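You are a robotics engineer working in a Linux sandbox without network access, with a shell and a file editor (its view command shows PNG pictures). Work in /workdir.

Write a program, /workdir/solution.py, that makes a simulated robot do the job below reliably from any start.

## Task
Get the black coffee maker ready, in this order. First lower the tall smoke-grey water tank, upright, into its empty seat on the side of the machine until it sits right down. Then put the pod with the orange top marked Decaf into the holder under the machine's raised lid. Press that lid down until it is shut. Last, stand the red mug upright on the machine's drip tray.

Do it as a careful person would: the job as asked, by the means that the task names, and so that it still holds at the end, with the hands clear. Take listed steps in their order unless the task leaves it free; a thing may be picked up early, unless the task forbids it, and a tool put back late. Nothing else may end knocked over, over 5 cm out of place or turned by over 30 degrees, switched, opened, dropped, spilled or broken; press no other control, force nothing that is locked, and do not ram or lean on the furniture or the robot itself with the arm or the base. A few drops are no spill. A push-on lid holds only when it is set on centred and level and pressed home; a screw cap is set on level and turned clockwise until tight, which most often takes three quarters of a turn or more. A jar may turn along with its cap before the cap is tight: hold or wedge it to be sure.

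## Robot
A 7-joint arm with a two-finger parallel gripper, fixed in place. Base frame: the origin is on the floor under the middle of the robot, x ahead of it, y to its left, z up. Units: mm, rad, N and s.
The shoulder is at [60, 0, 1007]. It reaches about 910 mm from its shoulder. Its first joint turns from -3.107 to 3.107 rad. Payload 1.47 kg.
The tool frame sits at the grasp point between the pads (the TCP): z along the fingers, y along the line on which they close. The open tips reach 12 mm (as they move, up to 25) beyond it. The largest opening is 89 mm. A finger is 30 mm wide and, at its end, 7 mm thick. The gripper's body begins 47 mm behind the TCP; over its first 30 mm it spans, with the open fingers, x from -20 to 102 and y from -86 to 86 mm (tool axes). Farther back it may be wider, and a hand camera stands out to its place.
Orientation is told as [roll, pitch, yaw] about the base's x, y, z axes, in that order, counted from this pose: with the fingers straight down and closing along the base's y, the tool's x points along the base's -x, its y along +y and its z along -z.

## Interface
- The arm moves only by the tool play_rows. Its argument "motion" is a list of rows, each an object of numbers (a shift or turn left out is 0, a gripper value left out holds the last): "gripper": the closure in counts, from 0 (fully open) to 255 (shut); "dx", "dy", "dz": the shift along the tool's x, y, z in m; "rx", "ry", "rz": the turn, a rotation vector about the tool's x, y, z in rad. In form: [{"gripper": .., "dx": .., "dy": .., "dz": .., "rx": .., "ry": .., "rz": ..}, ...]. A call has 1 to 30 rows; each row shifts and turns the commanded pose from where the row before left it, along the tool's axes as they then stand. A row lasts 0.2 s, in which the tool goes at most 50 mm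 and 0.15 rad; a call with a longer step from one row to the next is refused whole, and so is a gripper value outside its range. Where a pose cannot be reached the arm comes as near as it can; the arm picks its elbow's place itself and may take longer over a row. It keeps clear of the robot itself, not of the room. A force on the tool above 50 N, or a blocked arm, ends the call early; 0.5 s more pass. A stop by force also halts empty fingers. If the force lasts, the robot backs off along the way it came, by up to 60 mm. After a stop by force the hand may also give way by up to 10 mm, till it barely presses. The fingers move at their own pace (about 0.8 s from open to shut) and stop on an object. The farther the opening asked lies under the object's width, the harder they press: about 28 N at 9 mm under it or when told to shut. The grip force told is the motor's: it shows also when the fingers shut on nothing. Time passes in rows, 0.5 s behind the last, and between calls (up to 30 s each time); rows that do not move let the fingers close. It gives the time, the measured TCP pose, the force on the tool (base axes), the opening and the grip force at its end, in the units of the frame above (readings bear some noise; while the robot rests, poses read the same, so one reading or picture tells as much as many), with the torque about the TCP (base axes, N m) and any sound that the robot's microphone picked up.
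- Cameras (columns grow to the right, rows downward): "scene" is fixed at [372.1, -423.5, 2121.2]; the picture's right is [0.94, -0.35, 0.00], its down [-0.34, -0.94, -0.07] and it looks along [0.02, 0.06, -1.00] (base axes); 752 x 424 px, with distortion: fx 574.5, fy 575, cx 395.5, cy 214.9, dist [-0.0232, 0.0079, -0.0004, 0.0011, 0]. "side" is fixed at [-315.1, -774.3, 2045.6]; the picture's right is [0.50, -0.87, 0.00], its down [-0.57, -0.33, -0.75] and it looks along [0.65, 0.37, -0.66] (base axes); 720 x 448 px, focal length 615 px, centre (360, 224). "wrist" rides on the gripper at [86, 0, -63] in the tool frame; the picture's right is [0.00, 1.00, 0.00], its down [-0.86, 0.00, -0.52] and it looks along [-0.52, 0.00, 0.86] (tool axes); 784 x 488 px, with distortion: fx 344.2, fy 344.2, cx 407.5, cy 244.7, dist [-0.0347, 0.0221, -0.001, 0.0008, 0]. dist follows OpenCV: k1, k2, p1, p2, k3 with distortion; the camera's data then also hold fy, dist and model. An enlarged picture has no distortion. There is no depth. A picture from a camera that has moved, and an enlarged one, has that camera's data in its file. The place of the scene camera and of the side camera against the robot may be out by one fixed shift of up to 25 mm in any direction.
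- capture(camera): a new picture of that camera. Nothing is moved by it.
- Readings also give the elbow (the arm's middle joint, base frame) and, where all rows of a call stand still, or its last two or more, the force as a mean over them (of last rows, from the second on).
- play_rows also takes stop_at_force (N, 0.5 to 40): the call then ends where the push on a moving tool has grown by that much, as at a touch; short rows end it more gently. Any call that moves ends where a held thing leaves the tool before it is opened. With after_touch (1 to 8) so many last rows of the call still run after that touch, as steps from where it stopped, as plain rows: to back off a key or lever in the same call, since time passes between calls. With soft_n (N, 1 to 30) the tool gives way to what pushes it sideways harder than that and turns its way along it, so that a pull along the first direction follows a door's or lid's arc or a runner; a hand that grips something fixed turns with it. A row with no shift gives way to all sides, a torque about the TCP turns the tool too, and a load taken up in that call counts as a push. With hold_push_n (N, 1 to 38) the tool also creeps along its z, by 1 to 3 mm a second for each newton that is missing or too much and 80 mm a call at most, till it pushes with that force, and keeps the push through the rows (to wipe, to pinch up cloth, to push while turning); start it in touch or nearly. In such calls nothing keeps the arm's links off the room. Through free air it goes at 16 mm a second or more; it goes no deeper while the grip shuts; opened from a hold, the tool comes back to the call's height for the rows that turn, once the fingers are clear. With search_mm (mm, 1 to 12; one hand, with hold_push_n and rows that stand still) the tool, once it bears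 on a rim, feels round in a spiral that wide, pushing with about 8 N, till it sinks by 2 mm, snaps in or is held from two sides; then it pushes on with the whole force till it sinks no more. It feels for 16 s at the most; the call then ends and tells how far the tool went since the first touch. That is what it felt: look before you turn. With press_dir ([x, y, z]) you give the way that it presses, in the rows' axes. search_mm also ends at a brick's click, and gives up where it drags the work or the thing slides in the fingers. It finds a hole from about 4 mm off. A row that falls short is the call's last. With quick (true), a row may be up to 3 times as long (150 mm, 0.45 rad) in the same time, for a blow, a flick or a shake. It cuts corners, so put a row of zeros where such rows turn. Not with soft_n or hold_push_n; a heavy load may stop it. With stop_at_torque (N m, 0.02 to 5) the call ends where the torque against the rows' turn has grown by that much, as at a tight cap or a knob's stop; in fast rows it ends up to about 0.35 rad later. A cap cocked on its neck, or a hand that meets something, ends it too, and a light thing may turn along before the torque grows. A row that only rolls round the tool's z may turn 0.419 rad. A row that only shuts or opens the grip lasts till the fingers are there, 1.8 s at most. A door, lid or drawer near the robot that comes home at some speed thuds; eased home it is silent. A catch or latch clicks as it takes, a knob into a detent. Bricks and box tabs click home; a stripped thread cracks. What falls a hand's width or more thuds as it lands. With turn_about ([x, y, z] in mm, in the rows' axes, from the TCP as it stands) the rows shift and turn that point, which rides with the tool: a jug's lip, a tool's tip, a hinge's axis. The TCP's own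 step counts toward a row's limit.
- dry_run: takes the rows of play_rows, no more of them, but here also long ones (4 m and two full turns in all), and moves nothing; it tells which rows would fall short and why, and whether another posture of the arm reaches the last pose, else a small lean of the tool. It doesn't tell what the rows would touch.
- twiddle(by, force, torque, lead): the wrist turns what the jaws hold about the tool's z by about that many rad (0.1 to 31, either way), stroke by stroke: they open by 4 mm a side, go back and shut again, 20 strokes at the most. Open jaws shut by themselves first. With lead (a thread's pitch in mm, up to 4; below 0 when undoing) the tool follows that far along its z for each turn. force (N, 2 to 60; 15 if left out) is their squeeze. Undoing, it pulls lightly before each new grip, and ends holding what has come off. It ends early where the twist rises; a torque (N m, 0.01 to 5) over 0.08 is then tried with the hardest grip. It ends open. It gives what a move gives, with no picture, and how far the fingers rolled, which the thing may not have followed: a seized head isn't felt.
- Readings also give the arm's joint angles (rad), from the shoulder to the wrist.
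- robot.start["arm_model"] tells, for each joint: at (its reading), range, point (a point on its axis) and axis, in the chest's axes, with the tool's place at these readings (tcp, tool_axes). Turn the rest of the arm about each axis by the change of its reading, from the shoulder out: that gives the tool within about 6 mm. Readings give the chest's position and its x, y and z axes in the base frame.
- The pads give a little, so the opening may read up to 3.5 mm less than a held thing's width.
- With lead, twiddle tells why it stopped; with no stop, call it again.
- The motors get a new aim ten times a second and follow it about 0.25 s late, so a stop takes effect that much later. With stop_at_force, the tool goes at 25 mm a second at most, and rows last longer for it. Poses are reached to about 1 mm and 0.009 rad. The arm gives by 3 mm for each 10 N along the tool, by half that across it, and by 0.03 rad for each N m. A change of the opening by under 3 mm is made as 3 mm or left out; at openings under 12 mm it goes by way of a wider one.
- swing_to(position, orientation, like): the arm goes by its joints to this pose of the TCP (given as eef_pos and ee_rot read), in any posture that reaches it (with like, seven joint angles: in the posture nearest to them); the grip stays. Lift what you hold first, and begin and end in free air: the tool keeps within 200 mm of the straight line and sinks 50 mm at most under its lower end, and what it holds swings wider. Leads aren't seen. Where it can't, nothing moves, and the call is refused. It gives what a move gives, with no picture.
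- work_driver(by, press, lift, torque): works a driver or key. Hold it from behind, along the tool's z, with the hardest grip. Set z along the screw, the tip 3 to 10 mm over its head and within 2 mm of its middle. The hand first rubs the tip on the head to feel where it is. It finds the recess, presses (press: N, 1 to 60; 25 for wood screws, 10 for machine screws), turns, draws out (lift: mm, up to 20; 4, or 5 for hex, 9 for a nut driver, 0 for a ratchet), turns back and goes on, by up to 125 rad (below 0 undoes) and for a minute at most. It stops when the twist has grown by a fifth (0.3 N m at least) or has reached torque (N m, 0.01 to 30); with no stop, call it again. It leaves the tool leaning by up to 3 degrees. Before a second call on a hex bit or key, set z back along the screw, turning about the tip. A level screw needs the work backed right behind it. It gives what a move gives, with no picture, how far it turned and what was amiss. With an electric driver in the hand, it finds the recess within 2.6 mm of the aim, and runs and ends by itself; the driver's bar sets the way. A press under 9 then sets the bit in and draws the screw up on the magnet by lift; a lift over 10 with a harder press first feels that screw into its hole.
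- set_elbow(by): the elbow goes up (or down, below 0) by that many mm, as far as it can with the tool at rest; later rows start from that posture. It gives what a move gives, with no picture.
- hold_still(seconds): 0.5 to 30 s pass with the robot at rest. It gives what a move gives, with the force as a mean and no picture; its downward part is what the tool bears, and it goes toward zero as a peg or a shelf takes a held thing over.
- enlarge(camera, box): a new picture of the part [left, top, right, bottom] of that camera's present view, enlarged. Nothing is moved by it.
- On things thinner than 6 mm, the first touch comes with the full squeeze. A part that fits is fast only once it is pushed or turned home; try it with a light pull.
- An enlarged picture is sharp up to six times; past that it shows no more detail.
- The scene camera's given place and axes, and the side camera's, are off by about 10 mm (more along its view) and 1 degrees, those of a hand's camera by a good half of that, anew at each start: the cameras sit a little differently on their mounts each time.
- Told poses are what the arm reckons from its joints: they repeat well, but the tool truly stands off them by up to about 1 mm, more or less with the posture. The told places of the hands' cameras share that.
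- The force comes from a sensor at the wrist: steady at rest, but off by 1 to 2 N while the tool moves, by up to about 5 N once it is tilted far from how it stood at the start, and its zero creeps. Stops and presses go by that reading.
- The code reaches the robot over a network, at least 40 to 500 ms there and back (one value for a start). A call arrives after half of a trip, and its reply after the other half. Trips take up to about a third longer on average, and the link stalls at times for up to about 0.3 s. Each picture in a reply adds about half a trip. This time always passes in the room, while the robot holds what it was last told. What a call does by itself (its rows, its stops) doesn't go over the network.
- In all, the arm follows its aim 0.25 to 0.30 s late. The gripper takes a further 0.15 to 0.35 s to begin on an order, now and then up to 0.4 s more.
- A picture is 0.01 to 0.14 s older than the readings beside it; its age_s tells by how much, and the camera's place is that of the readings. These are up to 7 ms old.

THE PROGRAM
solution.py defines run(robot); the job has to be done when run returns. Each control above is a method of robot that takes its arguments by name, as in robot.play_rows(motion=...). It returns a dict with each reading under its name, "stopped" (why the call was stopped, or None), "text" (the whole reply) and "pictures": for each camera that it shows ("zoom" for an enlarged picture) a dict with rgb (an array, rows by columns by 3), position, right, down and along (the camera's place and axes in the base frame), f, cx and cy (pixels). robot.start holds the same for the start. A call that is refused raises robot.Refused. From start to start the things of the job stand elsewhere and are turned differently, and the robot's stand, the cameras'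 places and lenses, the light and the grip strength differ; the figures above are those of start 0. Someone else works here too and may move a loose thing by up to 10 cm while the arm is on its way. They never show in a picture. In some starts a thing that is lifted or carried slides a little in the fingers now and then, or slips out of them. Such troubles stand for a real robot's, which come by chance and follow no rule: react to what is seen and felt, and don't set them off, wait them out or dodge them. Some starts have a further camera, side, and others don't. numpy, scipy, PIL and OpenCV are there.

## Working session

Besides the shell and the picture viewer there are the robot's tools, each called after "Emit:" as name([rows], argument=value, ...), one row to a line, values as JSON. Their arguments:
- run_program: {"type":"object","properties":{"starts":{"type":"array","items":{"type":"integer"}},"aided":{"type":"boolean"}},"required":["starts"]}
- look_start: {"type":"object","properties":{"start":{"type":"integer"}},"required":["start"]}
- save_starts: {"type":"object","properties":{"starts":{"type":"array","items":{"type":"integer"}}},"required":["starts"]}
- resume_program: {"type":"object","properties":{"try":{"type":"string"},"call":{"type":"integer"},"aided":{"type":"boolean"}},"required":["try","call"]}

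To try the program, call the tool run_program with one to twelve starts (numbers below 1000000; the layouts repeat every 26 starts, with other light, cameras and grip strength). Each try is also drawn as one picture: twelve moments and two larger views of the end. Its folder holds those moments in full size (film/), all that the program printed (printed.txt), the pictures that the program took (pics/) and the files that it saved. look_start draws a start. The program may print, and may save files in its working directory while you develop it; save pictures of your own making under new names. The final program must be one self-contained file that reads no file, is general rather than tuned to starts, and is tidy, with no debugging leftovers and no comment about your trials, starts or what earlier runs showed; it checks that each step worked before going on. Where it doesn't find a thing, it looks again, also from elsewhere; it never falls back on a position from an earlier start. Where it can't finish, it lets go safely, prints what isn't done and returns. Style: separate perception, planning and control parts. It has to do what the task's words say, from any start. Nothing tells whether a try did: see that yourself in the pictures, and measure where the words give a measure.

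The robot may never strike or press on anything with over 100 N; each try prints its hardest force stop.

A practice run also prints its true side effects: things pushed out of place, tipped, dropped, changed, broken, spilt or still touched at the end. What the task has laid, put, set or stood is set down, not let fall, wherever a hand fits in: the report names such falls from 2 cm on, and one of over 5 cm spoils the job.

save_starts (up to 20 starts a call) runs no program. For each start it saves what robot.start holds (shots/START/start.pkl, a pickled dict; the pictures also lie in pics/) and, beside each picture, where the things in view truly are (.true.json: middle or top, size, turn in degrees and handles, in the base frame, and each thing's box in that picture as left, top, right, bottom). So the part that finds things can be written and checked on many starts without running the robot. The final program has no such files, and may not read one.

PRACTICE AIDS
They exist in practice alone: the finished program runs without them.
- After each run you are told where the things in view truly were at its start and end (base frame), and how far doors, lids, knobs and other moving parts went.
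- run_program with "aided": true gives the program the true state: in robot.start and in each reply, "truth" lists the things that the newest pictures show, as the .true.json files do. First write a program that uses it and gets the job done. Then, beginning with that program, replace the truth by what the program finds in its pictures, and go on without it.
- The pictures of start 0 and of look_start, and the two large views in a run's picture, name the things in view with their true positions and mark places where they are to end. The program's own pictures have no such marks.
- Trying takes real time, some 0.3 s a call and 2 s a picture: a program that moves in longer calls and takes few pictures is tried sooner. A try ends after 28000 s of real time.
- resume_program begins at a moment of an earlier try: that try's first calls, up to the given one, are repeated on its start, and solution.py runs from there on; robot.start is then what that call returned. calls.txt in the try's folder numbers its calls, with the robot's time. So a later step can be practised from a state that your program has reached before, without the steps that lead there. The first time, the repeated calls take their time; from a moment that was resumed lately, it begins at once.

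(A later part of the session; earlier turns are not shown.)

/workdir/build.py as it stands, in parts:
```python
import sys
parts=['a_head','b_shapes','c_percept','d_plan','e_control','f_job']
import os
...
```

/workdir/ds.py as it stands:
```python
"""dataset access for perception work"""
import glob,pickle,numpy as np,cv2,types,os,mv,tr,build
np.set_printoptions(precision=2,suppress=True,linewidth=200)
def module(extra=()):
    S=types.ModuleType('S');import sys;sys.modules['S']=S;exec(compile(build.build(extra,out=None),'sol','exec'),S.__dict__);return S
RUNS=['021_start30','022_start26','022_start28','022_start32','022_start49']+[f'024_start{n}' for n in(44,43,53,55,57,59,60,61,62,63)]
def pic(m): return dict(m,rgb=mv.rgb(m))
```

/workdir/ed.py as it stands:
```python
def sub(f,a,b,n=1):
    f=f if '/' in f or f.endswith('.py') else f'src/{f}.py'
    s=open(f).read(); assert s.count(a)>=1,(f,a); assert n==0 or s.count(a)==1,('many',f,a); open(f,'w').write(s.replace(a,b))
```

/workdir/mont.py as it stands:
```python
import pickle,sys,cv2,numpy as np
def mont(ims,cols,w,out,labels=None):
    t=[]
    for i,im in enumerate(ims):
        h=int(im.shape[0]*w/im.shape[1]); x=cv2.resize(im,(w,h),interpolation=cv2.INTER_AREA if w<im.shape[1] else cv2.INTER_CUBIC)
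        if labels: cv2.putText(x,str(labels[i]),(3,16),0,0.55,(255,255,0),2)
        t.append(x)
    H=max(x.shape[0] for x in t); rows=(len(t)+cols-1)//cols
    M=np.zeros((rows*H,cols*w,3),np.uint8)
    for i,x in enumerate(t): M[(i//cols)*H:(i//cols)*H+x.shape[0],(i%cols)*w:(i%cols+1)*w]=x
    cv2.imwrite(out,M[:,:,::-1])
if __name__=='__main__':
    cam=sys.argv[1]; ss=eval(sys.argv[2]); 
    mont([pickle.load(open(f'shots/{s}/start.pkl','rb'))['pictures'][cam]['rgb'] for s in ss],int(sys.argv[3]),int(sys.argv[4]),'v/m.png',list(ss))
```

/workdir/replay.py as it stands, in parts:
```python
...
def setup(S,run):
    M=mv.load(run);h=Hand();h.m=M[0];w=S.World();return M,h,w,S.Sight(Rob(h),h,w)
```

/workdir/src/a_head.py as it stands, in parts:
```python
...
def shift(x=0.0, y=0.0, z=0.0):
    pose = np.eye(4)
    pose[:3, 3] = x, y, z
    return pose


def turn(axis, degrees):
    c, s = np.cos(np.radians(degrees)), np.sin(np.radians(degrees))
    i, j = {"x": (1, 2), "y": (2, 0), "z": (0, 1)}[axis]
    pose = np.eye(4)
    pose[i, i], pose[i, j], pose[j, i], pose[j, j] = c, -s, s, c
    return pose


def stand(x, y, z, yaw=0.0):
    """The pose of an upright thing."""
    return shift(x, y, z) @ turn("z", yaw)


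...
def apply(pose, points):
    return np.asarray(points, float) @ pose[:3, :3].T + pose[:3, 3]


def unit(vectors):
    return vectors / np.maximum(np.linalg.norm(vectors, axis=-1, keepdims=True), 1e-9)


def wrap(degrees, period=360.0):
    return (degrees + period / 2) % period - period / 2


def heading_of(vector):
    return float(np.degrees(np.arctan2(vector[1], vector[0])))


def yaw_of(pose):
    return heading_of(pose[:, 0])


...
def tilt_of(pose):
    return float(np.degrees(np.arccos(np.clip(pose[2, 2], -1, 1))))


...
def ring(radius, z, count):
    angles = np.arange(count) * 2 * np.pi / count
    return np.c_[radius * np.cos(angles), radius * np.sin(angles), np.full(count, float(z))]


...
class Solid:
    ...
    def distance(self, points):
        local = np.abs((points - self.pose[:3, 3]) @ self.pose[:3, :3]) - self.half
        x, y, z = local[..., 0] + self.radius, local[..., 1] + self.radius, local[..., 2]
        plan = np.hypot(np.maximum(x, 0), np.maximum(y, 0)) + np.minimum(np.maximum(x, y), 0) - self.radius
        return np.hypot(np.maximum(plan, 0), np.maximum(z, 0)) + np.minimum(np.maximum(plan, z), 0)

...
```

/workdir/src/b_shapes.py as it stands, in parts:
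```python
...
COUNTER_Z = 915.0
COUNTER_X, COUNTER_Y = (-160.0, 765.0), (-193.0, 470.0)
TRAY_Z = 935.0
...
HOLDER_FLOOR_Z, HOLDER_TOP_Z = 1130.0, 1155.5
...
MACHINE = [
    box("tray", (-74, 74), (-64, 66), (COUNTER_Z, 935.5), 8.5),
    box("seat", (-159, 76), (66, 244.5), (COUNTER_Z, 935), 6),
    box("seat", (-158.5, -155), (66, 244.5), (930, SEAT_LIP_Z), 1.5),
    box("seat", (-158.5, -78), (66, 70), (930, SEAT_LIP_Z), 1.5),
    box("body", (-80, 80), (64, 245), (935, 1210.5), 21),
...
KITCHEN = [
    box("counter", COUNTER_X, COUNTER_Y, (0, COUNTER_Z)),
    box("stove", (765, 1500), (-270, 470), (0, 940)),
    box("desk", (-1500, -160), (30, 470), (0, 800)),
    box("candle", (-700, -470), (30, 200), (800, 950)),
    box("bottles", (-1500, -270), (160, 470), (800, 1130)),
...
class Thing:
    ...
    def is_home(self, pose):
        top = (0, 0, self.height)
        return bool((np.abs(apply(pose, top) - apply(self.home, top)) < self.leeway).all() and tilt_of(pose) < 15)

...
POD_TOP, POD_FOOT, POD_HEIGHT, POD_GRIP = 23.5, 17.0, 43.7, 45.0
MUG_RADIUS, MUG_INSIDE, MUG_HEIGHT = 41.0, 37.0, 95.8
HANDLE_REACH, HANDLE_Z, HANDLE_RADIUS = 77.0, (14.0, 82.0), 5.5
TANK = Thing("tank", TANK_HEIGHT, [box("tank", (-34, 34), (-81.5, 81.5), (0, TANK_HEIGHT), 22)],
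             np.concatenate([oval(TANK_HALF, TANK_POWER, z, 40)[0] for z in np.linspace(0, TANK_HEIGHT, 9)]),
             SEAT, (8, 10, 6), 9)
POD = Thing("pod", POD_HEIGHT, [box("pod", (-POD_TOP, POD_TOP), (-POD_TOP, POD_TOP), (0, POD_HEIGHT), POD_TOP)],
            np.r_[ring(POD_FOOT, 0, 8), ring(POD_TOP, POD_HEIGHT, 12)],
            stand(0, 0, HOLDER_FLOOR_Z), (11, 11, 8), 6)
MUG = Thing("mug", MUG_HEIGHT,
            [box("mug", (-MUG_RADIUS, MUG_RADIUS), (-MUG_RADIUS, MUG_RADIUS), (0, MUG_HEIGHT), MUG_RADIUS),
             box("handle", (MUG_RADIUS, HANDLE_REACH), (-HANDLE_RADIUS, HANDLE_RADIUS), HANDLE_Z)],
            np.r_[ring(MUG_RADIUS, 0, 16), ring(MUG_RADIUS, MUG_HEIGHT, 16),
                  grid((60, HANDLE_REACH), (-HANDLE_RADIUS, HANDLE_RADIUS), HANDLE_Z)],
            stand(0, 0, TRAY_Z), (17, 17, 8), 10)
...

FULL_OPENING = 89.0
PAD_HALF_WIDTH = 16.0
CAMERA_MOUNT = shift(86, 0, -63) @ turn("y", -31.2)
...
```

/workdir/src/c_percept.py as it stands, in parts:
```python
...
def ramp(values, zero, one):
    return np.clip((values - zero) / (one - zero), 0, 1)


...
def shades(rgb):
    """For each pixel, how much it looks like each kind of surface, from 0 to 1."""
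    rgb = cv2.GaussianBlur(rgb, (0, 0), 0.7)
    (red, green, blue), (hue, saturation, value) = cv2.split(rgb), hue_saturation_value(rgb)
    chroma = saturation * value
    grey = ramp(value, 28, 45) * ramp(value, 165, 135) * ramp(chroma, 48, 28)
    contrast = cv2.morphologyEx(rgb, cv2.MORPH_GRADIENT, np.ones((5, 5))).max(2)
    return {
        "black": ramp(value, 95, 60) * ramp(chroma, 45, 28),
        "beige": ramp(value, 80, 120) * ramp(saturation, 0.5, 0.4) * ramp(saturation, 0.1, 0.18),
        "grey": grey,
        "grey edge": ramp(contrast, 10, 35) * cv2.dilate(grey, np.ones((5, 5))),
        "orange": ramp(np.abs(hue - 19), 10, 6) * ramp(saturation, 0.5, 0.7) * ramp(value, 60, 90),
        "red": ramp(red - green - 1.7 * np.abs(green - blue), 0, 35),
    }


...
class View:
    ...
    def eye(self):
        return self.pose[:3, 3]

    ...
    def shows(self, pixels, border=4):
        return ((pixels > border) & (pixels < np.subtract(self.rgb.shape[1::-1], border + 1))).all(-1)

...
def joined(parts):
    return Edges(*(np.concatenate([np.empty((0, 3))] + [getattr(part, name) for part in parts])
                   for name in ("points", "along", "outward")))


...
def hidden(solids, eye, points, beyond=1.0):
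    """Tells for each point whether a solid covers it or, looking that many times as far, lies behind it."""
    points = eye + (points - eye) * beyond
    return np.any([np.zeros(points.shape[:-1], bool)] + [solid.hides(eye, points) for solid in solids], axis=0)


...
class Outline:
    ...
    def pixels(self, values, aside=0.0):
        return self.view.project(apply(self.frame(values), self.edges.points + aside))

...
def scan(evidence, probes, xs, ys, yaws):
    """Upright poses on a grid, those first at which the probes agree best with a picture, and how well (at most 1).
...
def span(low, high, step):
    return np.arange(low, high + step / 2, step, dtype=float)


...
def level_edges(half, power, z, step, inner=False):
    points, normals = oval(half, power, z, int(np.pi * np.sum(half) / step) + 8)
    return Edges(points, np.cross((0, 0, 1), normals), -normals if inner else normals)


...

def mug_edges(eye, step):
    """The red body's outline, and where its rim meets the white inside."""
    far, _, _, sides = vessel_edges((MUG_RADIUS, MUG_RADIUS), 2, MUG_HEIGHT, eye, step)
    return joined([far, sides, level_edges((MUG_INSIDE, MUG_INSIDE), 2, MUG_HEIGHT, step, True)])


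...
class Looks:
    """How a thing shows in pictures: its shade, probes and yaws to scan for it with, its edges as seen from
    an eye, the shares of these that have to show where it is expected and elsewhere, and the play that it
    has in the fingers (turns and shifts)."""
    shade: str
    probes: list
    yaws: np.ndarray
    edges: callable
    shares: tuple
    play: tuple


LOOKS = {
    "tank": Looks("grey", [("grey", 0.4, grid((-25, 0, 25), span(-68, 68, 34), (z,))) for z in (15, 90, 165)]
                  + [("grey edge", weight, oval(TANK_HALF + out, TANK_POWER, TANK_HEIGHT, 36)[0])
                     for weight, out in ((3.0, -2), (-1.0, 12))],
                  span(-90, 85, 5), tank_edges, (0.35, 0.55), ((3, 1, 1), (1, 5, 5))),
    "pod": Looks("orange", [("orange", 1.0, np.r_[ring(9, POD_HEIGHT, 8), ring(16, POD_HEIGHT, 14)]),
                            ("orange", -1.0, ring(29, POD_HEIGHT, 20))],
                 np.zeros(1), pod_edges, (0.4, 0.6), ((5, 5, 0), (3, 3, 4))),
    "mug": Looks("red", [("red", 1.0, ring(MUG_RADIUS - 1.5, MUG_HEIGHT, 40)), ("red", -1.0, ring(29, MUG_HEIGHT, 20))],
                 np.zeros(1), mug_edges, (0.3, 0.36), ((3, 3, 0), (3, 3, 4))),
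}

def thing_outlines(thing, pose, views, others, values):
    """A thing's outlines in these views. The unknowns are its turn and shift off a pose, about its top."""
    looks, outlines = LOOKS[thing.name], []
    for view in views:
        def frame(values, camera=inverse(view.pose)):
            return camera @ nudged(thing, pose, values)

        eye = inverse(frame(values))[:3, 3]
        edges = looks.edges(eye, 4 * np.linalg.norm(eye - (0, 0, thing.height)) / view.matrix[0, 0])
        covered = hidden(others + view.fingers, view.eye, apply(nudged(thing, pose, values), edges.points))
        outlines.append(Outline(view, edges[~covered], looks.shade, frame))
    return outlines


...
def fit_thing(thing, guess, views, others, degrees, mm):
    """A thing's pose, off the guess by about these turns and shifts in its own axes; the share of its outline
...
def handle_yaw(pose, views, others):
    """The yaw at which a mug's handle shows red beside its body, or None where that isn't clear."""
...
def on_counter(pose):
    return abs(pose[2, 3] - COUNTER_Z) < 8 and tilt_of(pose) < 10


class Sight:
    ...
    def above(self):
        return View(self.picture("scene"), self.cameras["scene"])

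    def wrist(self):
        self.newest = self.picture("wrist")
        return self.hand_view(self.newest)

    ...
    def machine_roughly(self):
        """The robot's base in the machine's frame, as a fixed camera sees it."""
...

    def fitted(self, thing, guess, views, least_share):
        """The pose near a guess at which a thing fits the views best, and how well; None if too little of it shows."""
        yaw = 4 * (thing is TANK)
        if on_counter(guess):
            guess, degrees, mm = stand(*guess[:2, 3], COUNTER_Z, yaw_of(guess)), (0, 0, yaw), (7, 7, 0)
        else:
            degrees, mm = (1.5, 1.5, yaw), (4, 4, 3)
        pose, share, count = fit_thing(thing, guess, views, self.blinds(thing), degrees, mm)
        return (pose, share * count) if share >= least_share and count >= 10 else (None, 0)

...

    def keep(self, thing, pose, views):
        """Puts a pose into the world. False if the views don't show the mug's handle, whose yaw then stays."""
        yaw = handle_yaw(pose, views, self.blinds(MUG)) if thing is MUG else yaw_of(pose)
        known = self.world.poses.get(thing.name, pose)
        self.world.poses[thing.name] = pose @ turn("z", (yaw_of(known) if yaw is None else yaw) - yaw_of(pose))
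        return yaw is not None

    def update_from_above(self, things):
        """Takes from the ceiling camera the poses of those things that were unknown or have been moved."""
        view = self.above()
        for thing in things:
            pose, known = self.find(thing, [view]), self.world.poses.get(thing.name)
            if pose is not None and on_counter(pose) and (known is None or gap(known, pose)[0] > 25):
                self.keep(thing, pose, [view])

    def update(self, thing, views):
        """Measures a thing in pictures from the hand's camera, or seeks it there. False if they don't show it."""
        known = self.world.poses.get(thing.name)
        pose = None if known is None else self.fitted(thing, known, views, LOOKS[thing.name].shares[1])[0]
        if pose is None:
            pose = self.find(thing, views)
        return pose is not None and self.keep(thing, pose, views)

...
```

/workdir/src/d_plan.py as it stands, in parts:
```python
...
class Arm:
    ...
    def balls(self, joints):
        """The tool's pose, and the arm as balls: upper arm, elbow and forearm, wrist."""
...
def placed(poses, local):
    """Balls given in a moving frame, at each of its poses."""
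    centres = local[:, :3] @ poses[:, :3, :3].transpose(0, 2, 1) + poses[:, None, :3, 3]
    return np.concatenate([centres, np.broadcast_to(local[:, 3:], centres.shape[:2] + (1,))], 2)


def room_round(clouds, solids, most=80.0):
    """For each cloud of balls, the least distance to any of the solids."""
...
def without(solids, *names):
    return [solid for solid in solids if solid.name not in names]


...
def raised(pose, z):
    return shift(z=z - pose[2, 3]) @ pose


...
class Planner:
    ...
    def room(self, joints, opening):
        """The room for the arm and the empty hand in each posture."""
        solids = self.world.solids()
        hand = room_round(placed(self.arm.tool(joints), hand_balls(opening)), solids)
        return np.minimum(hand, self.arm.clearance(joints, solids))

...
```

View /workdir/v/m.png

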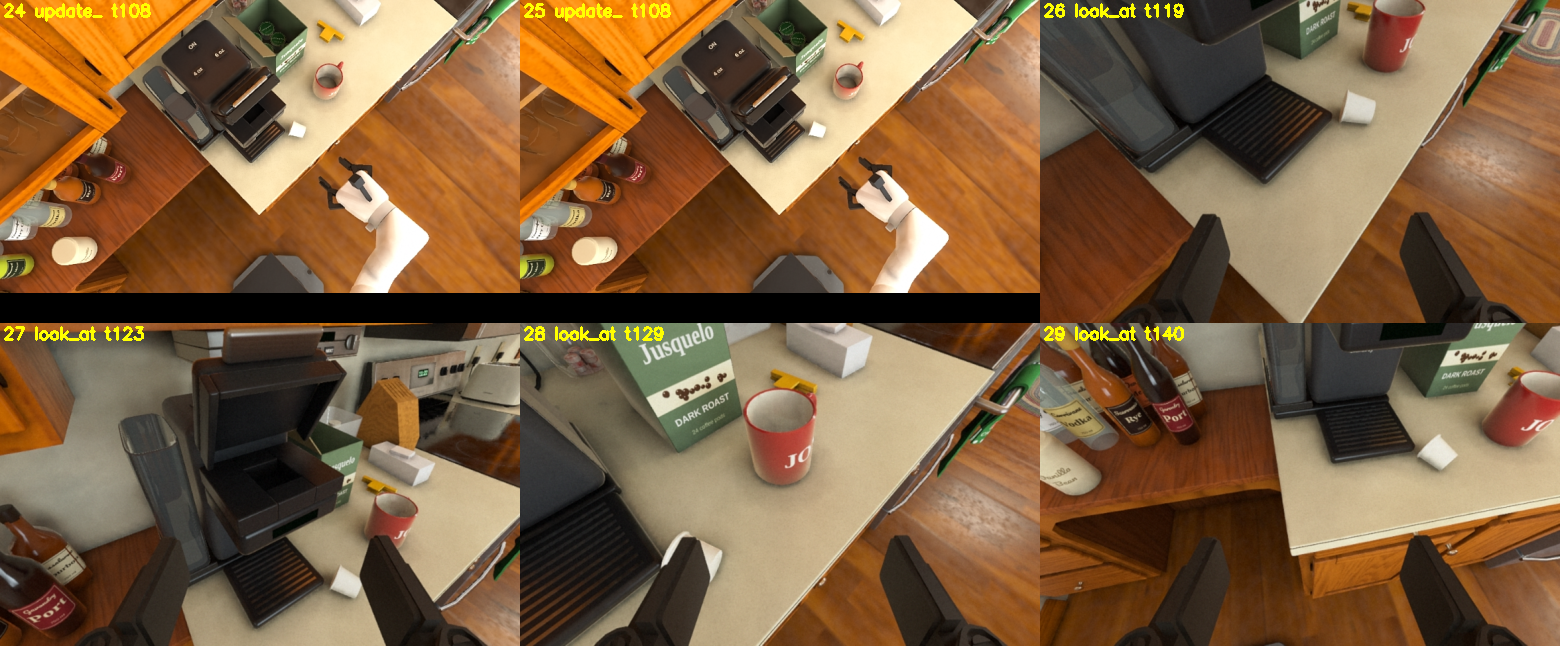

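```bash
cd /workdir && python3 - <<'E'
from ed import sub
sub('c_percept','''    contrast = cv2.morph''','''    orange = ramp(np.abs(hue - 19), 10, 6) * ramp(saturation, 0.5, 0.7) * ramp(value, 60, 90)
    white = ramp(saturation, 0.22, 0.15) * ramp(value, 95, 125)
    contrast = cv2.morph''')
sub('c_percept','''        "orange": ramp(np.abs(hue - 19), 10, 6) * ramp(saturation, 0.5, 0.7) * ramp(value, 60, 90),
''','''        "orange": orange,
        "white": white,
        "white or orange": np.maximum(white, orange),
''')
sub('c_percept','''def mug_edges(eye, step):''','''def cup_edges(eye, step):
    """The outline of the pod's whole tapering cup."""
    foot, top = (level_edges((radius, radius), 2, z, step) for radius, z in ((POD_FOOT, 0), (POD_TOP, POD_HEIGHT)))
    facing = ((eye - top.points) * (top.outward - (0, 0, np.tan(np.radians(POD_TAPER))))).sum(1) > 0
    near = ((eye - foot.points) * (foot.outward - (0, 0, np.tan(np.radians(POD_TAPER))))).sum(1) > 0
    grazed = top[facing != np.roll(facing, 1)]
    grazed.along = unit(grazed.outward * (POD_TOP - POD_FOOT) + (0, 0, POD_HEIGHT))
    sides = [replace(grazed, points=grazed.points - down * grazed.along) for down in np.arange(3, POD_HEIGHT, step)]
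    edges = joined([top[facing != (eye[2] > POD_HEIGHT)], foot[near != (eye[2] < 0)], *sides])
    return replace(edges, outward=unit(edges.points - (0, 0, POD_HEIGHT / 2)))


def mug_edges(eye, step):''')
sub('c_percept','''    "mug": Looks(''','''    "lying pod": Looks("white or orange", [("white or orange", 1.0, np.r_[ring(6, 20, 6), ring(14, 20, 12)]),
                                           ("white", -1.0, ring(42, 20, 24))],
                       np.zeros(1), cup_edges, (0.45, 0.6), None),
    "mug": Looks(''')
sub('c_percept','''    looks, outlines = LOOKS[thing.name], []
''','''    looks, outlines = looks_of(thing, pose), []
''')
sub('c_percept','''def thing_outlines(''','''def is_lying(thing, pose):
    return thing is POD and tilt_of(pose) > 45


def looks_of(thing, pose):
    return LOOKS["lying pod" if is_lying(thing, pose) else thing.name]


def thing_outlines(''')
sub('b_shapes','''MUG_RADIUS, MUG_INSIDE''','''POD_TAPER = np.degrees(np.arctan2(POD_TOP - POD_FOOT, POD_HEIGHT))
MUG_RADIUS, MUG_INSIDE''')
sub('b_shapes','''FULL_OPENING = 89.0
''','''
def lying(x, y, heading):
    """The pose of a pod on its side on the counter, its top towards a heading and its y axis upward."""
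    return (stand(x, y, COUNTER_Z + (POD_TOP + POD_FOOT) / 2 - 0.3, heading + 90) @ turn("x", 90 - POD_TAPER)
            @ shift(z=-POD_HEIGHT / 2))


def beneath(pose):
    """Where an upright thing comes to stand if it falls straight down."""
    levels = [z for z in (HOLDER_TOP_Z, TRAY_Z) if z < pose[2, 3] + 3
              and any(solid.distance(np.r_[pose[:2, 3], z - 2]) < 0 for solid in MACHINE)]
    return stand(*pose[:2, 3], max(levels, default=COUNTER_Z), yaw_of(pose))


FULL_OPENING = 89.0
''')
s=open('src/c_percept.py').read()
i=s.index('    def fitted(self');j=s.index('    def keep(self')
s=s[:i]+'''    def fitted(self, thing, guess, views, expected):
        """The pose near a guess at which a thing fits the views best, and how well; None if too little of it shows."""
        yaw = 4 * (thing is TANK)
        if is_lying(thing, guess):
            middle = apply(guess, (0, 0, POD_HEIGHT / 2))
            guess, degrees, mm = lying(*middle[:2], heading_of(guess[:, 2])), (0, 9, 0), (6, 0, 5)
        elif on_counter(guess):
            guess, degrees, mm = stand(*guess[:2, 3], COUNTER_Z, yaw_of(guess)), (0, 0, yaw), (7, 7, 0)
        else:
            degrees, mm = (1.5, 1.5, yaw), (4, 4, 3)
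        pose, share, count = fit_thing(thing, guess, views, self.blinds(thing), degrees, mm)
        self.dbg = share, count
        enough = share >= looks_of(thing, guess).shares[0 if expected else 1] and count >= 10
        return (pose, share * count) if enough else (None, 0)

    def measure(self, thing, guess, views):
        return self.fitted(thing, guess, views, True)[0]

    def spots(self, thing, looks, view):
        """Upright poses on the counter at which a view shows something like this, and where there is room."""
        blinds, fixed = self.blinds(thing) + view.fingers, without(MACHINE + KITCHEN, "counter")

        def evidence(shade, points):
            points = points + (0, 0, COUNTER_Z)
            return view.evidence(shade, points) * ~hidden(blinds, view.eye, points)

        places = scan(evidence, looks.probes, span(*COUNTER_X, 4), span(COUNTER_Y[0], 120, 4), looks.yaws)
        return [raised(pose, COUNTER_Z) for pose, score in itertools.islice(places, 12) if score > looks.least_score
                and room_round(placed(raised(pose, COUNTER_Z + 10)[None], balls(thing.skin, 0)), fixed)[0] > -8]

    def find(self, thing, views):
        """Seeks a thing at its home and all over the counter; the pod, if it stands nowhere, on its side too."""
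        fits = [self.fitted(thing, guess, [view], False)
                for view in views for guess in self.spots(thing, LOOKS[thing.name], view) + [thing.home]]
        if thing is POD and all(pose is None for pose, _ in fits):
            fits += [self.fitted(POD, lying(*spot[:2, 3], heading), [view], False) for view in views
                     for spot in self.spots(POD, LOOKS["lying pod"], view)[:2] for heading in range(0, 360, 20)]
        self.dbg2 = fits
        return max(fits, key=lambda entry: entry[1])[0]

'''+s[j:]
s=s.replace('self.fitted(thing, known, views, LOOKS[thing.name].shares[1])[0]','self.fitted(thing, known, views, False)[0]')
open('src/c_percept.py','w').write(s)
sub('c_percept','''    shades: ''','''    shades: ''',0) if False else None
sub('c_percept','''    yaws: np.ndarray
''','''    yaws: np.ndarray
    least_score: float
''')
sub('c_percept','span(-90, 85, 5), tank_edges','span(-90, 85, 5), 0.2, tank_edges')
sub('c_percept','np.zeros(1), pod_edges','np.zeros(1), 0.3, pod_edges')
sub('c_percept','np.zeros(1), cup_edges','np.zeros(1), 0.45, cup_edges')
sub('c_percept','np.zeros(1), mug_edges','np.zeros(1), 0.2, mug_edges')
sub('c_percept','''        yaw = handle_yaw(pose, views, self.blinds(MUG)) if thing is MUG else yaw_of(pose)
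        known = self.world.poses.get(thing.name, pose)
        self.world.poses[thing.name] = pose @ turn("z", (yaw_of(known) if yaw is None else yaw) - yaw_of(pose))
        return yaw is not None
''','''        seen = True
        if thing is MUG:
            yaw = handle_yaw(pose, views, self.blinds(MUG))
            seen = yaw is not None
            pose = pose @ turn("z", (yaw if seen else yaw_of(self.world.poses.get(MUG.name, pose))) - yaw_of(pose))
        self.world.poses[thing.name] = pose
        return seen
''')
sub('c_percept','''            if pose is not None and on_counter(pose) and (known''','''            if pose is not None and pose[2, 3] < COUNTER_Z + 19 and not thing.is_home(pose) and (known''')
E
cat > p12.py <<'E'
"""find on the pictures of an own-perception run: p12.py RUN THING idx"""
import ds,replay,numpy as np,sys,cv2,time
from mont import mont
S=ds.module();run=sys.argv[1];th=getattr(S,sys.argv[2].upper());M,h,w,si=replay.setup(S,run);si.machine_roughly();ims=[];tags=[]
for i in eval(sys.argv[3]):
    h.m=m=M[i];cam=si.cameras['wrist'];h.base=cam.base=m['base'];cam.error=m['err'];w.poses={k:v for k,v in m['W'].items() if k!=th.name};w.lid=m['lid']
    v=si.wrist() if m['cam']=='wrist' else si.above();t=time.time();Q=si.find(th,[v]);c=(0,0,th.height/2)
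    fs=sorted([(round(sc),round(S.heading_of(P[:,2]))) for P,sc in si.dbg2 if P is not None],reverse=True)
    print(i,m['cam'],None if Q is None else (S.apply(Q,c).round(1),round(S.heading_of(Q[:,2])),round(S.tilt_of(Q))),'true',S.apply(m['T'][th.name],c).round(1) if th.name in m['T'] else '',fs[:1],[f for f in fs if abs(S.wrap(f[1]-fs[0][1]))>25][:2],round(time.time()-t,1))
    if Q is not None:
        o=S.thing_outlines(th,Q,[v],si.blinds(th),np.zeros(6))[0];px=o.pixels(np.zeros(6));p=px.mean(0).astype(int);r=50
        im=cv2.resize(cv2.copyMakeBorder(np.uint8(v.rgb.clip(0,255)),99,99,99,99,0)[p[1]+99-r:p[1]+99+r,p[0]+99-r:p[0]+99+r],(250,250),interpolation=cv2.INTER_CUBIC)
        for q in px: cv2.circle(im,tuple(int(x) for x in (q-p+r+.5)*2.5),1,(0,160,0),-1)
        ims.append(im);tags.append(str(i))
if ims: mont(ims,6,250,'v/m.png',tags)
E
OMP_NUM_THREADS=1 python3 p12.py 027_start65 pod "range(24,31)"
```

```text
24 scene (array([101. , -95.4, 934.8]), 117, 82) true [ 99.  -88.  934.4] [(33, 117)] [(18, 19), (15, -59)] 0.4
25 scene (array([101.1, -95.5, 934.8]), 117, 82) true [ 99.  -88.  934.4] [(32, 117)] [(18, 18), (15, 27)] 0.4
26 wrist (array([ 98.9, -87.7, 935.3]), 118, 82) true [ 99.  -88.  934.4] [(41, 118)] [] 0.8
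27 wrist (array([100.5, -90.8, 934.7]), 120, 82) true [ 99.  -88.  934.4] [(19, 120)] [] 0.8
28 wrist None true [ 99.  -88.  934.4] [] [] 0.9
29 wrist (array([ 98.8, -88.1, 934.4]), 120, 82) true [ 99.  -88.  934.4] [(48, 120)] [] 0.9
30 wrist None true [ 99.  -88.  934.4] [] [] 0.8
```

View /workdir/v/m.png

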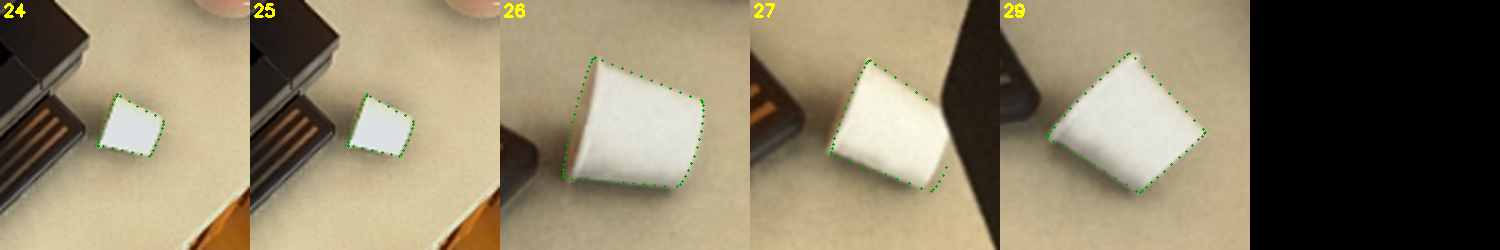

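```bash
cd /workdir && wc -l src/*.py && cat src/a_head.py src/b_shapes.py
```

```text
  163 src/a_head.py
  172 src/b_shapes.py
  610 src/c_percept.py
  633 src/d_plan.py
   91 src/e_control.py
  322 src/f_job.py
 1991 total
"""Gets the pod coffee maker ready: tank into its seat, pod into the holder, lid shut, mug on the tray.

Lengths are in mm and angles in degrees, except for joint angles. Poses are 4 x 4 matrices. All is
reckoned in the machine's frame: the origin is on the floor under the pod holder, x runs to the right
as one faces the machine, y to its back and z up. The frame is found anew in the pictures of each run.

Parts: geometry, shapes, perception, planning, control, and the job itself.
"""
import itertools
from collections import Counter
from dataclasses import dataclass, field, replace

import cv2
import numpy as np
from scipy.spatial.transform import Rotation


class Failed(Exception):
    """A step could not be done."""


# ======================================================================================================
# Geometry
# ======================================================================================================

def shift(x=0.0, y=0.0, z=0.0):
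    pose = np.eye(4)
    pose[:3, 3] = x, y, z
    return pose


def turn(axis, degrees):
    c, s = np.cos(np.radians(degrees)), np.sin(np.radians(degrees))
    i, j = {"x": (1, 2), "y": (2, 0), "z": (0, 1)}[axis]
    pose = np.eye(4)
    pose[i, i], pose[i, j], pose[j, i], pose[j, j] = c, -s, s, c
    return pose


def stand(x, y, z, yaw=0.0):
    """The pose of an upright thing."""
    return shift(x, y, z) @ turn("z", yaw)


def aim(heading, dip, roll=0.0):
    """The tool pointing along a heading, dipped under the level; at roll 0 its camera is on top."""
    return turn("z", heading) @ turn("y", dip + 90) @ turn("z", 180 + roll)


def twist(vector):
    """The pose for a turn (rotation vector, rad) followed by a shift."""
    pose = shift(*vector[3:])
    pose[:3, :3] = cv2.Rodrigues(np.array(vector[:3], float))[0]
    return pose


def inverse(pose):
    return np.linalg.inv(pose)


def apply(pose, points):
    return np.asarray(points, float) @ pose[:3, :3].T + pose[:3, 3]


def unit(vectors):
    return vectors / np.maximum(np.linalg.norm(vectors, axis=-1, keepdims=True), 1e-9)


def wrap(degrees, period=360.0):
    return (degrees + period / 2) % period - period / 2


def heading_of(vector):
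    return float(np.degrees(np.arctan2(vector[1], vector[0])))


def yaw_of(pose):
    return heading_of(pose[:, 0])


def dip_of(vector):
    return float(np.degrees(np.arctan2(-vector[2], np.hypot(vector[0], vector[1]))))


def tilt_of(pose):
    return float(np.degrees(np.arccos(np.clip(pose[2, 2], -1, 1))))


def gap(a, b):
    """The distance and the angle between two poses."""
    cosine = (np.trace(a[:3, :3].T @ b[:3, :3]) - 1) / 2
    return np.linalg.norm(b[:3, 3] - a[:3, 3]), np.degrees(np.arccos(np.clip(cosine, -1, 1)))


def interpolate(waypoints, step=20.0, angle=6.0):
    """Poses along straight lines through the waypoints, the first and the last included."""
    poses = [np.array(waypoints[:1])]
    for a, b in zip(waypoints, waypoints[1:]):
        distance, degrees = gap(a, b)
        count = int(np.ceil(max(distance / step, degrees / angle, 1e-6)))
        shares = np.arange(1, count + 1)[:, None] / count
        rotation = Rotation.from_matrix(a[:3, :3].T @ b[:3, :3]).as_rotvec()
        part = np.tile(np.eye(4), (count, 1, 1))
        part[:, :3, :3] = a[:3, :3] @ Rotation.from_rotvec(shares * rotation).as_matrix()
        part[:, :3, 3] = a[:3, 3] + shares * (b[:3, 3] - a[:3, 3])
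        poses.append(part)
    return np.concatenate(poses)


def grid(*axes):
    return np.array(list(itertools.product(*axes)), float)


def ring(radius, z, count):
    angles = np.arange(count) * 2 * np.pi / count
    return np.c_[radius * np.cos(angles), radius * np.sin(angles), np.full(count, float(z))]


def oval(half, power, z, count):
    """Points round a level superellipse, and the outward normals there."""
    plan = ring(1, 0, count)[:, :2]
    plan /= np.linalg.norm(plan, power, axis=1, keepdims=True)
    normals = np.sign(plan) * np.abs(plan) ** (power - 1) / half
    return np.c_[plan * half, np.full(count, float(z))], unit(np.c_[normals, np.zeros(count)])


@dataclass(frozen=True)
class Solid:
    """A box whose upright edges are rounded; fully rounded it is a cylinder."""
    name: str
    pose: np.ndarray
    half: np.ndarray
    radius: float = 0.0

    def moved(self, pose):
        return replace(self, pose=pose @ self.pose)

    def grown(self, margin):
        return replace(self, half=self.half + margin, radius=self.radius + margin)

    def distance(self, points):
        local = np.abs((points - self.pose[:3, 3]) @ self.pose[:3, :3]) - self.half
        x, y, z = local[..., 0] + self.radius, local[..., 1] + self.radius, local[..., 2]
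        plan = np.hypot(np.maximum(x, 0), np.maximum(y, 0)) + np.minimum(np.maximum(x, y), 0) - self.radius
        return np.hypot(np.maximum(plan, 0), np.maximum(z, 0)) + np.minimum(np.maximum(plan, z), 0)

    def hides(self, eye, points, inset=0.0):
        """Tells for each point whether the box, shrunk by the inset, lies between it and the eye."""
        local = inverse(self.pose)
        start = apply(local, eye)
        way = apply(local, points) - start
        way[np.abs(way) < 1e-9] = 1e-9
        half = np.maximum(self.half - inset, 0.01)
        a, b = (-half - start) / way, (half - start) / way
        enter, leave = np.minimum(a, b).max(-1), np.maximum(a, b).min(-1)
        return (enter < leave) & (enter < 1) & (leave > 0)


def box(name, x, y, z, radius=0.0):
    bounds = np.array([x, y, z], float)
    return Solid(name, shift(*bounds.mean(1)), (bounds[:, 1] - bounds[:, 0]) / 2, radius)


# ======================================================================================================
# Shapes: the machine and what stands round it, the things of the job, and the robot
# ======================================================================================================

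COUNTER_Z = 915.0
COUNTER_X, COUNTER_Y = (-160.0, 765.0), (-193.0, 470.0)
TRAY_Z = 935.0
SEAT = stand(-118, 157, 935)
SEAT_LIP_Z = 950.5
HOLDER_FLOOR_Z, HOLDER_TOP_Z = 1130.0, 1155.5
LID_HINGE = shift(0, 51, 1193)
LID_RAISED, LID_WIDEST = 60.0, 75.0

MACHINE = [
    box("tray", (-74, 74), (-64, 66), (COUNTER_Z, 935.5), 8.5),
    box("seat", (-159, 76), (66, 244.5), (COUNTER_Z, 935), 6),
    box("seat", (-158.5, -155), (66, 244.5), (930, SEAT_LIP_Z), 1.5),
    box("seat", (-158.5, -78), (66, 70), (930, SEAT_LIP_Z), 1.5),
    box("body", (-80, 80), (64, 245), (935, 1210.5), 21),
    box("buttons", (-55, 55), (125, 215), (1210, 1216)),
    box("head", (-73.5, 73.5), (-54, 66), (1092, HOLDER_FLOOR_Z), 7),
    box("head", (-74.5, 74.5), (-55.5, 54), (HOLDER_FLOOR_Z, HOLDER_TOP_Z), 3),
]
LID = [
    box("lid", (-74, 74), (-106.5, 6), (-12, 11.5), 11),
    box("lid", (-75, -68), (-111, 4.5), (-35.5, -10), 2),
    box("lid", (68, 75), (-111, 4.5), (-35.5, -10), 2),
    box("lid", (-75, 75), (-111, -103), (-35.5, -10), 2),
    box("lid", (-48, 48), (-127.5, -104), (-9, 3), 5),
]
KITCHEN = [
    box("counter", COUNTER_X, COUNTER_Y, (0, COUNTER_Z)),
    box("stove", (765, 1500), (-270, 470), (0, 940)),
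    box("desk", (-1500, -160), (30, 470), (0, 800)),
    box("candle", (-700, -470), (30, 200), (800, 950)),
    box("bottles", (-1500, -270), (160, 470), (800, 1130)),
    box("cabinet", (-220, 1500), (172, 470), (1322, 2300)),
    box("cabinet", (-1500, -215), (172, 470), (1198, 2300)),
    box("knob", (165, 225), (135, 175), (1420, 1480)),
    box("radio", (30, 415), (210, 470), (1235, 1322)),
    box("carton", (165, 300), (78, 245), (COUNTER_Z, 1100)),
    box("carton", (112, 180), (78, 245), (1080, 1160)),
    box("clip", (375, 445), (20, 130), (COUNTER_Z, 940)),
    box("dish", (505, 610), (10, 200), (COUNTER_Z, 1010)),
    box("crockery", (75, 765), (200, 470), (COUNTER_Z, 1160)),
]
ROBOT_STAND = [
    box("column", (-3, 123), (-63, 63), (740, 1060), 63),
    box("platform", (-165, 170), (-135, 220), (0, 745)),
    box("mast", (-142, -68), (133, 207), (740, 1500), 37),
    box("mast", (-190, 70), (70, 290), (1480, 1620)),
]


def lid_pose(angle):
    return LID_HINGE @ turn("x", -angle)


def lid_solids(angle):
    return [part.moved(lid_pose(angle)) for part in LID]


@dataclass(frozen=True, eq=False)
class Thing:
    """A loose thing. Its origin is the middle of its foot; skin holds points on its outside, and home is
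    where it is to end, give or take the leeway. It may slide only so far in the fingers."""
    name: str
    height: float
    solids: list
    skin: np.ndarray
    home: np.ndarray
    leeway: tuple
    most_slide: float

    def is_home(self, pose):
        top = (0, 0, self.height)
        return bool((np.abs(apply(pose, top) - apply(self.home, top)) < self.leeway).all() and tilt_of(pose) < 15)

    def at(self, pose):
        return [part.moved(pose) for part in self.solids]


TANK_HALF, TANK_INSIDE, TANK_POWER = np.array([34.0, 81.6]), np.array([31.0, 74.5]), 4.6
TANK_HEIGHT, TANK_WALL = 249.5, 3.0
POD_TOP, POD_FOOT, POD_HEIGHT, POD_GRIP = 23.5, 17.0, 43.7, 45.0
POD_TAPER = np.degrees(np.arctan2(POD_TOP - POD_FOOT, POD_HEIGHT))
MUG_RADIUS, MUG_INSIDE, MUG_HEIGHT = 41.0, 37.0, 95.8
HANDLE_REACH, HANDLE_Z, HANDLE_RADIUS = 77.0, (14.0, 82.0), 5.5

TANK = Thing("tank", TANK_HEIGHT, [box("tank", (-34, 34), (-81.5, 81.5), (0, TANK_HEIGHT), 22)],
             np.concatenate([oval(TANK_HALF, TANK_POWER, z, 40)[0] for z in np.linspace(0, TANK_HEIGHT, 9)]),
             SEAT, (8, 10, 6), 9)
POD = Thing("pod", POD_HEIGHT, [box("pod", (-POD_TOP, POD_TOP), (-POD_TOP, POD_TOP), (0, POD_HEIGHT), POD_TOP)],
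            np.r_[ring(POD_FOOT, 0, 8), ring(POD_TOP, POD_HEIGHT, 12)],
            stand(0, 0, HOLDER_FLOOR_Z), (11, 11, 8), 6)
MUG = Thing("mug", MUG_HEIGHT,
            [box("mug", (-MUG_RADIUS, MUG_RADIUS), (-MUG_RADIUS, MUG_RADIUS), (0, MUG_HEIGHT), MUG_RADIUS),
             box("handle", (MUG_RADIUS, HANDLE_REACH), (-HANDLE_RADIUS, HANDLE_RADIUS), HANDLE_Z)],
            np.r_[ring(MUG_RADIUS, 0, 16), ring(MUG_RADIUS, MUG_HEIGHT, 16),
                  grid((60, HANDLE_REACH), (-HANDLE_RADIUS, HANDLE_RADIUS), HANDLE_Z)],
            stand(0, 0, TRAY_Z), (17, 17, 8), 10)
THINGS = (TANK, POD, MUG)


def lying(x, y, heading):
    """The pose of a pod on its side on the counter, its top towards a heading and its y axis upward."""
    return (stand(x, y, COUNTER_Z + (POD_TOP + POD_FOOT) / 2 - 0.3, heading + 90) @ turn("x", 90 - POD_TAPER)
            @ shift(z=-POD_HEIGHT / 2))


def beneath(pose):
    """Where an upright thing comes to stand if it falls straight down."""
    levels = [z for z in (HOLDER_TOP_Z, TRAY_Z) if z < pose[2, 3] + 3
              and any(solid.distance(np.r_[pose[:2, 3], z - 2]) < 0 for solid in MACHINE)]
    return stand(*pose[:2, 3], max(levels, default=COUNTER_Z), yaw_of(pose))


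FULL_OPENING = 89.0
PAD_HALF_WIDTH = 16.0
CAMERA_MOUNT = shift(86, 0, -63) @ turn("y", -31.2)


def link_angle(opening):
    return np.arccos((opening / 2 - 9) / 55)


def tip_reach(opening):
    """How far the fingertips stand out beyond the tool's origin."""
    return 12 + 55 * (np.sin(link_angle(opening)) - np.sin(link_angle(FULL_OPENING)))


def finger_solids(opening):
    """Each finger's pad, its blade and the thicker part behind, in the tool's frame."""
    y, tip = opening / 2, tip_reach(opening)
    parts = [box("pad", (-15.6, 15.6), (y, y + 2), (tip - 38, tip), 1),
             box("blade", (-15.2, 15.2), (y + 1.5, y + 7.9), (tip - 40, tip - 0.6), 1),
             box("root", (-17, 17), (y + 2, y + 35), (tip - 70, tip - 14))]
    return parts + [part.moved(turn("z", 180)) for part in parts]


def balls(points, radius):
    return np.c_[points, np.full(len(points), float(radius))]


def finger_balls(opening):
    """The two fingers as balls (x, y, z, radius) in the tool's frame."""
    y, tip = opening / 2, tip_reach(opening)
    finger = balls(np.r_[grid((-PAD_HALF_WIDTH, 0, PAD_HALF_WIDTH), (y, y + 7), (tip, tip - 13, tip - 26, tip - 40)),
                         grid((-9, 9), (y + 13,), (tip - 8, tip - 30))], 0)
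    return np.r_[finger, finger * (1, -1, 1, 1)]


def palm_balls(opening):
    """The rest of the hand: finger links, body, plug and camera."""
    y, tip = opening / 2, tip_reach(opening)
    knuckle = link_angle(opening) - np.radians(26)
    links = balls(np.r_[grid((-8, 8), (y + 11,), (tip - 46,)),
                        [(0, y + 26, tip - 61), (0, 35 + 46 * np.cos(knuckle), -91 + 46 * np.sin(knuckle))]], 9)
    rim = np.array([(1, 0), (1, 0.45), (0.85, 0.85), (0, 1), (-0.85, 0.85), (-1, 0.45), (-1, 0)])
    body = np.concatenate([np.c_[rim * (x, wide), np.full(len(rim), z)] for x, wide, z in
                           [(21, 46, -47), (25, 53, -65), (29, 53, -90), (33, 52, -115), (38, 48, -145)]])
    plug = grid((-57,), (16,), (-82, -102, -122))
    camera = np.array([(x, 13, z) for x, z in [(96, -66), (104, -77), (111, -88), (89, -101), (76, -80), (86, -73)]])
    half = np.r_[links, balls(np.r_[body, plug, camera], 0)]
    middle = balls([(0, 0, -47), (45, 0, -117), (60, 0, -107), (75, 0, -98)], 0) + (0, 0, 0, 1) * np.c_[[0, 7, 7, 7]]
    return np.r_[half, half[half[:, 1] > 0] * (1, -1, 1, 1), middle]


def hand_balls(opening):
    return np.r_[finger_balls(opening), palm_balls(opening)]
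```

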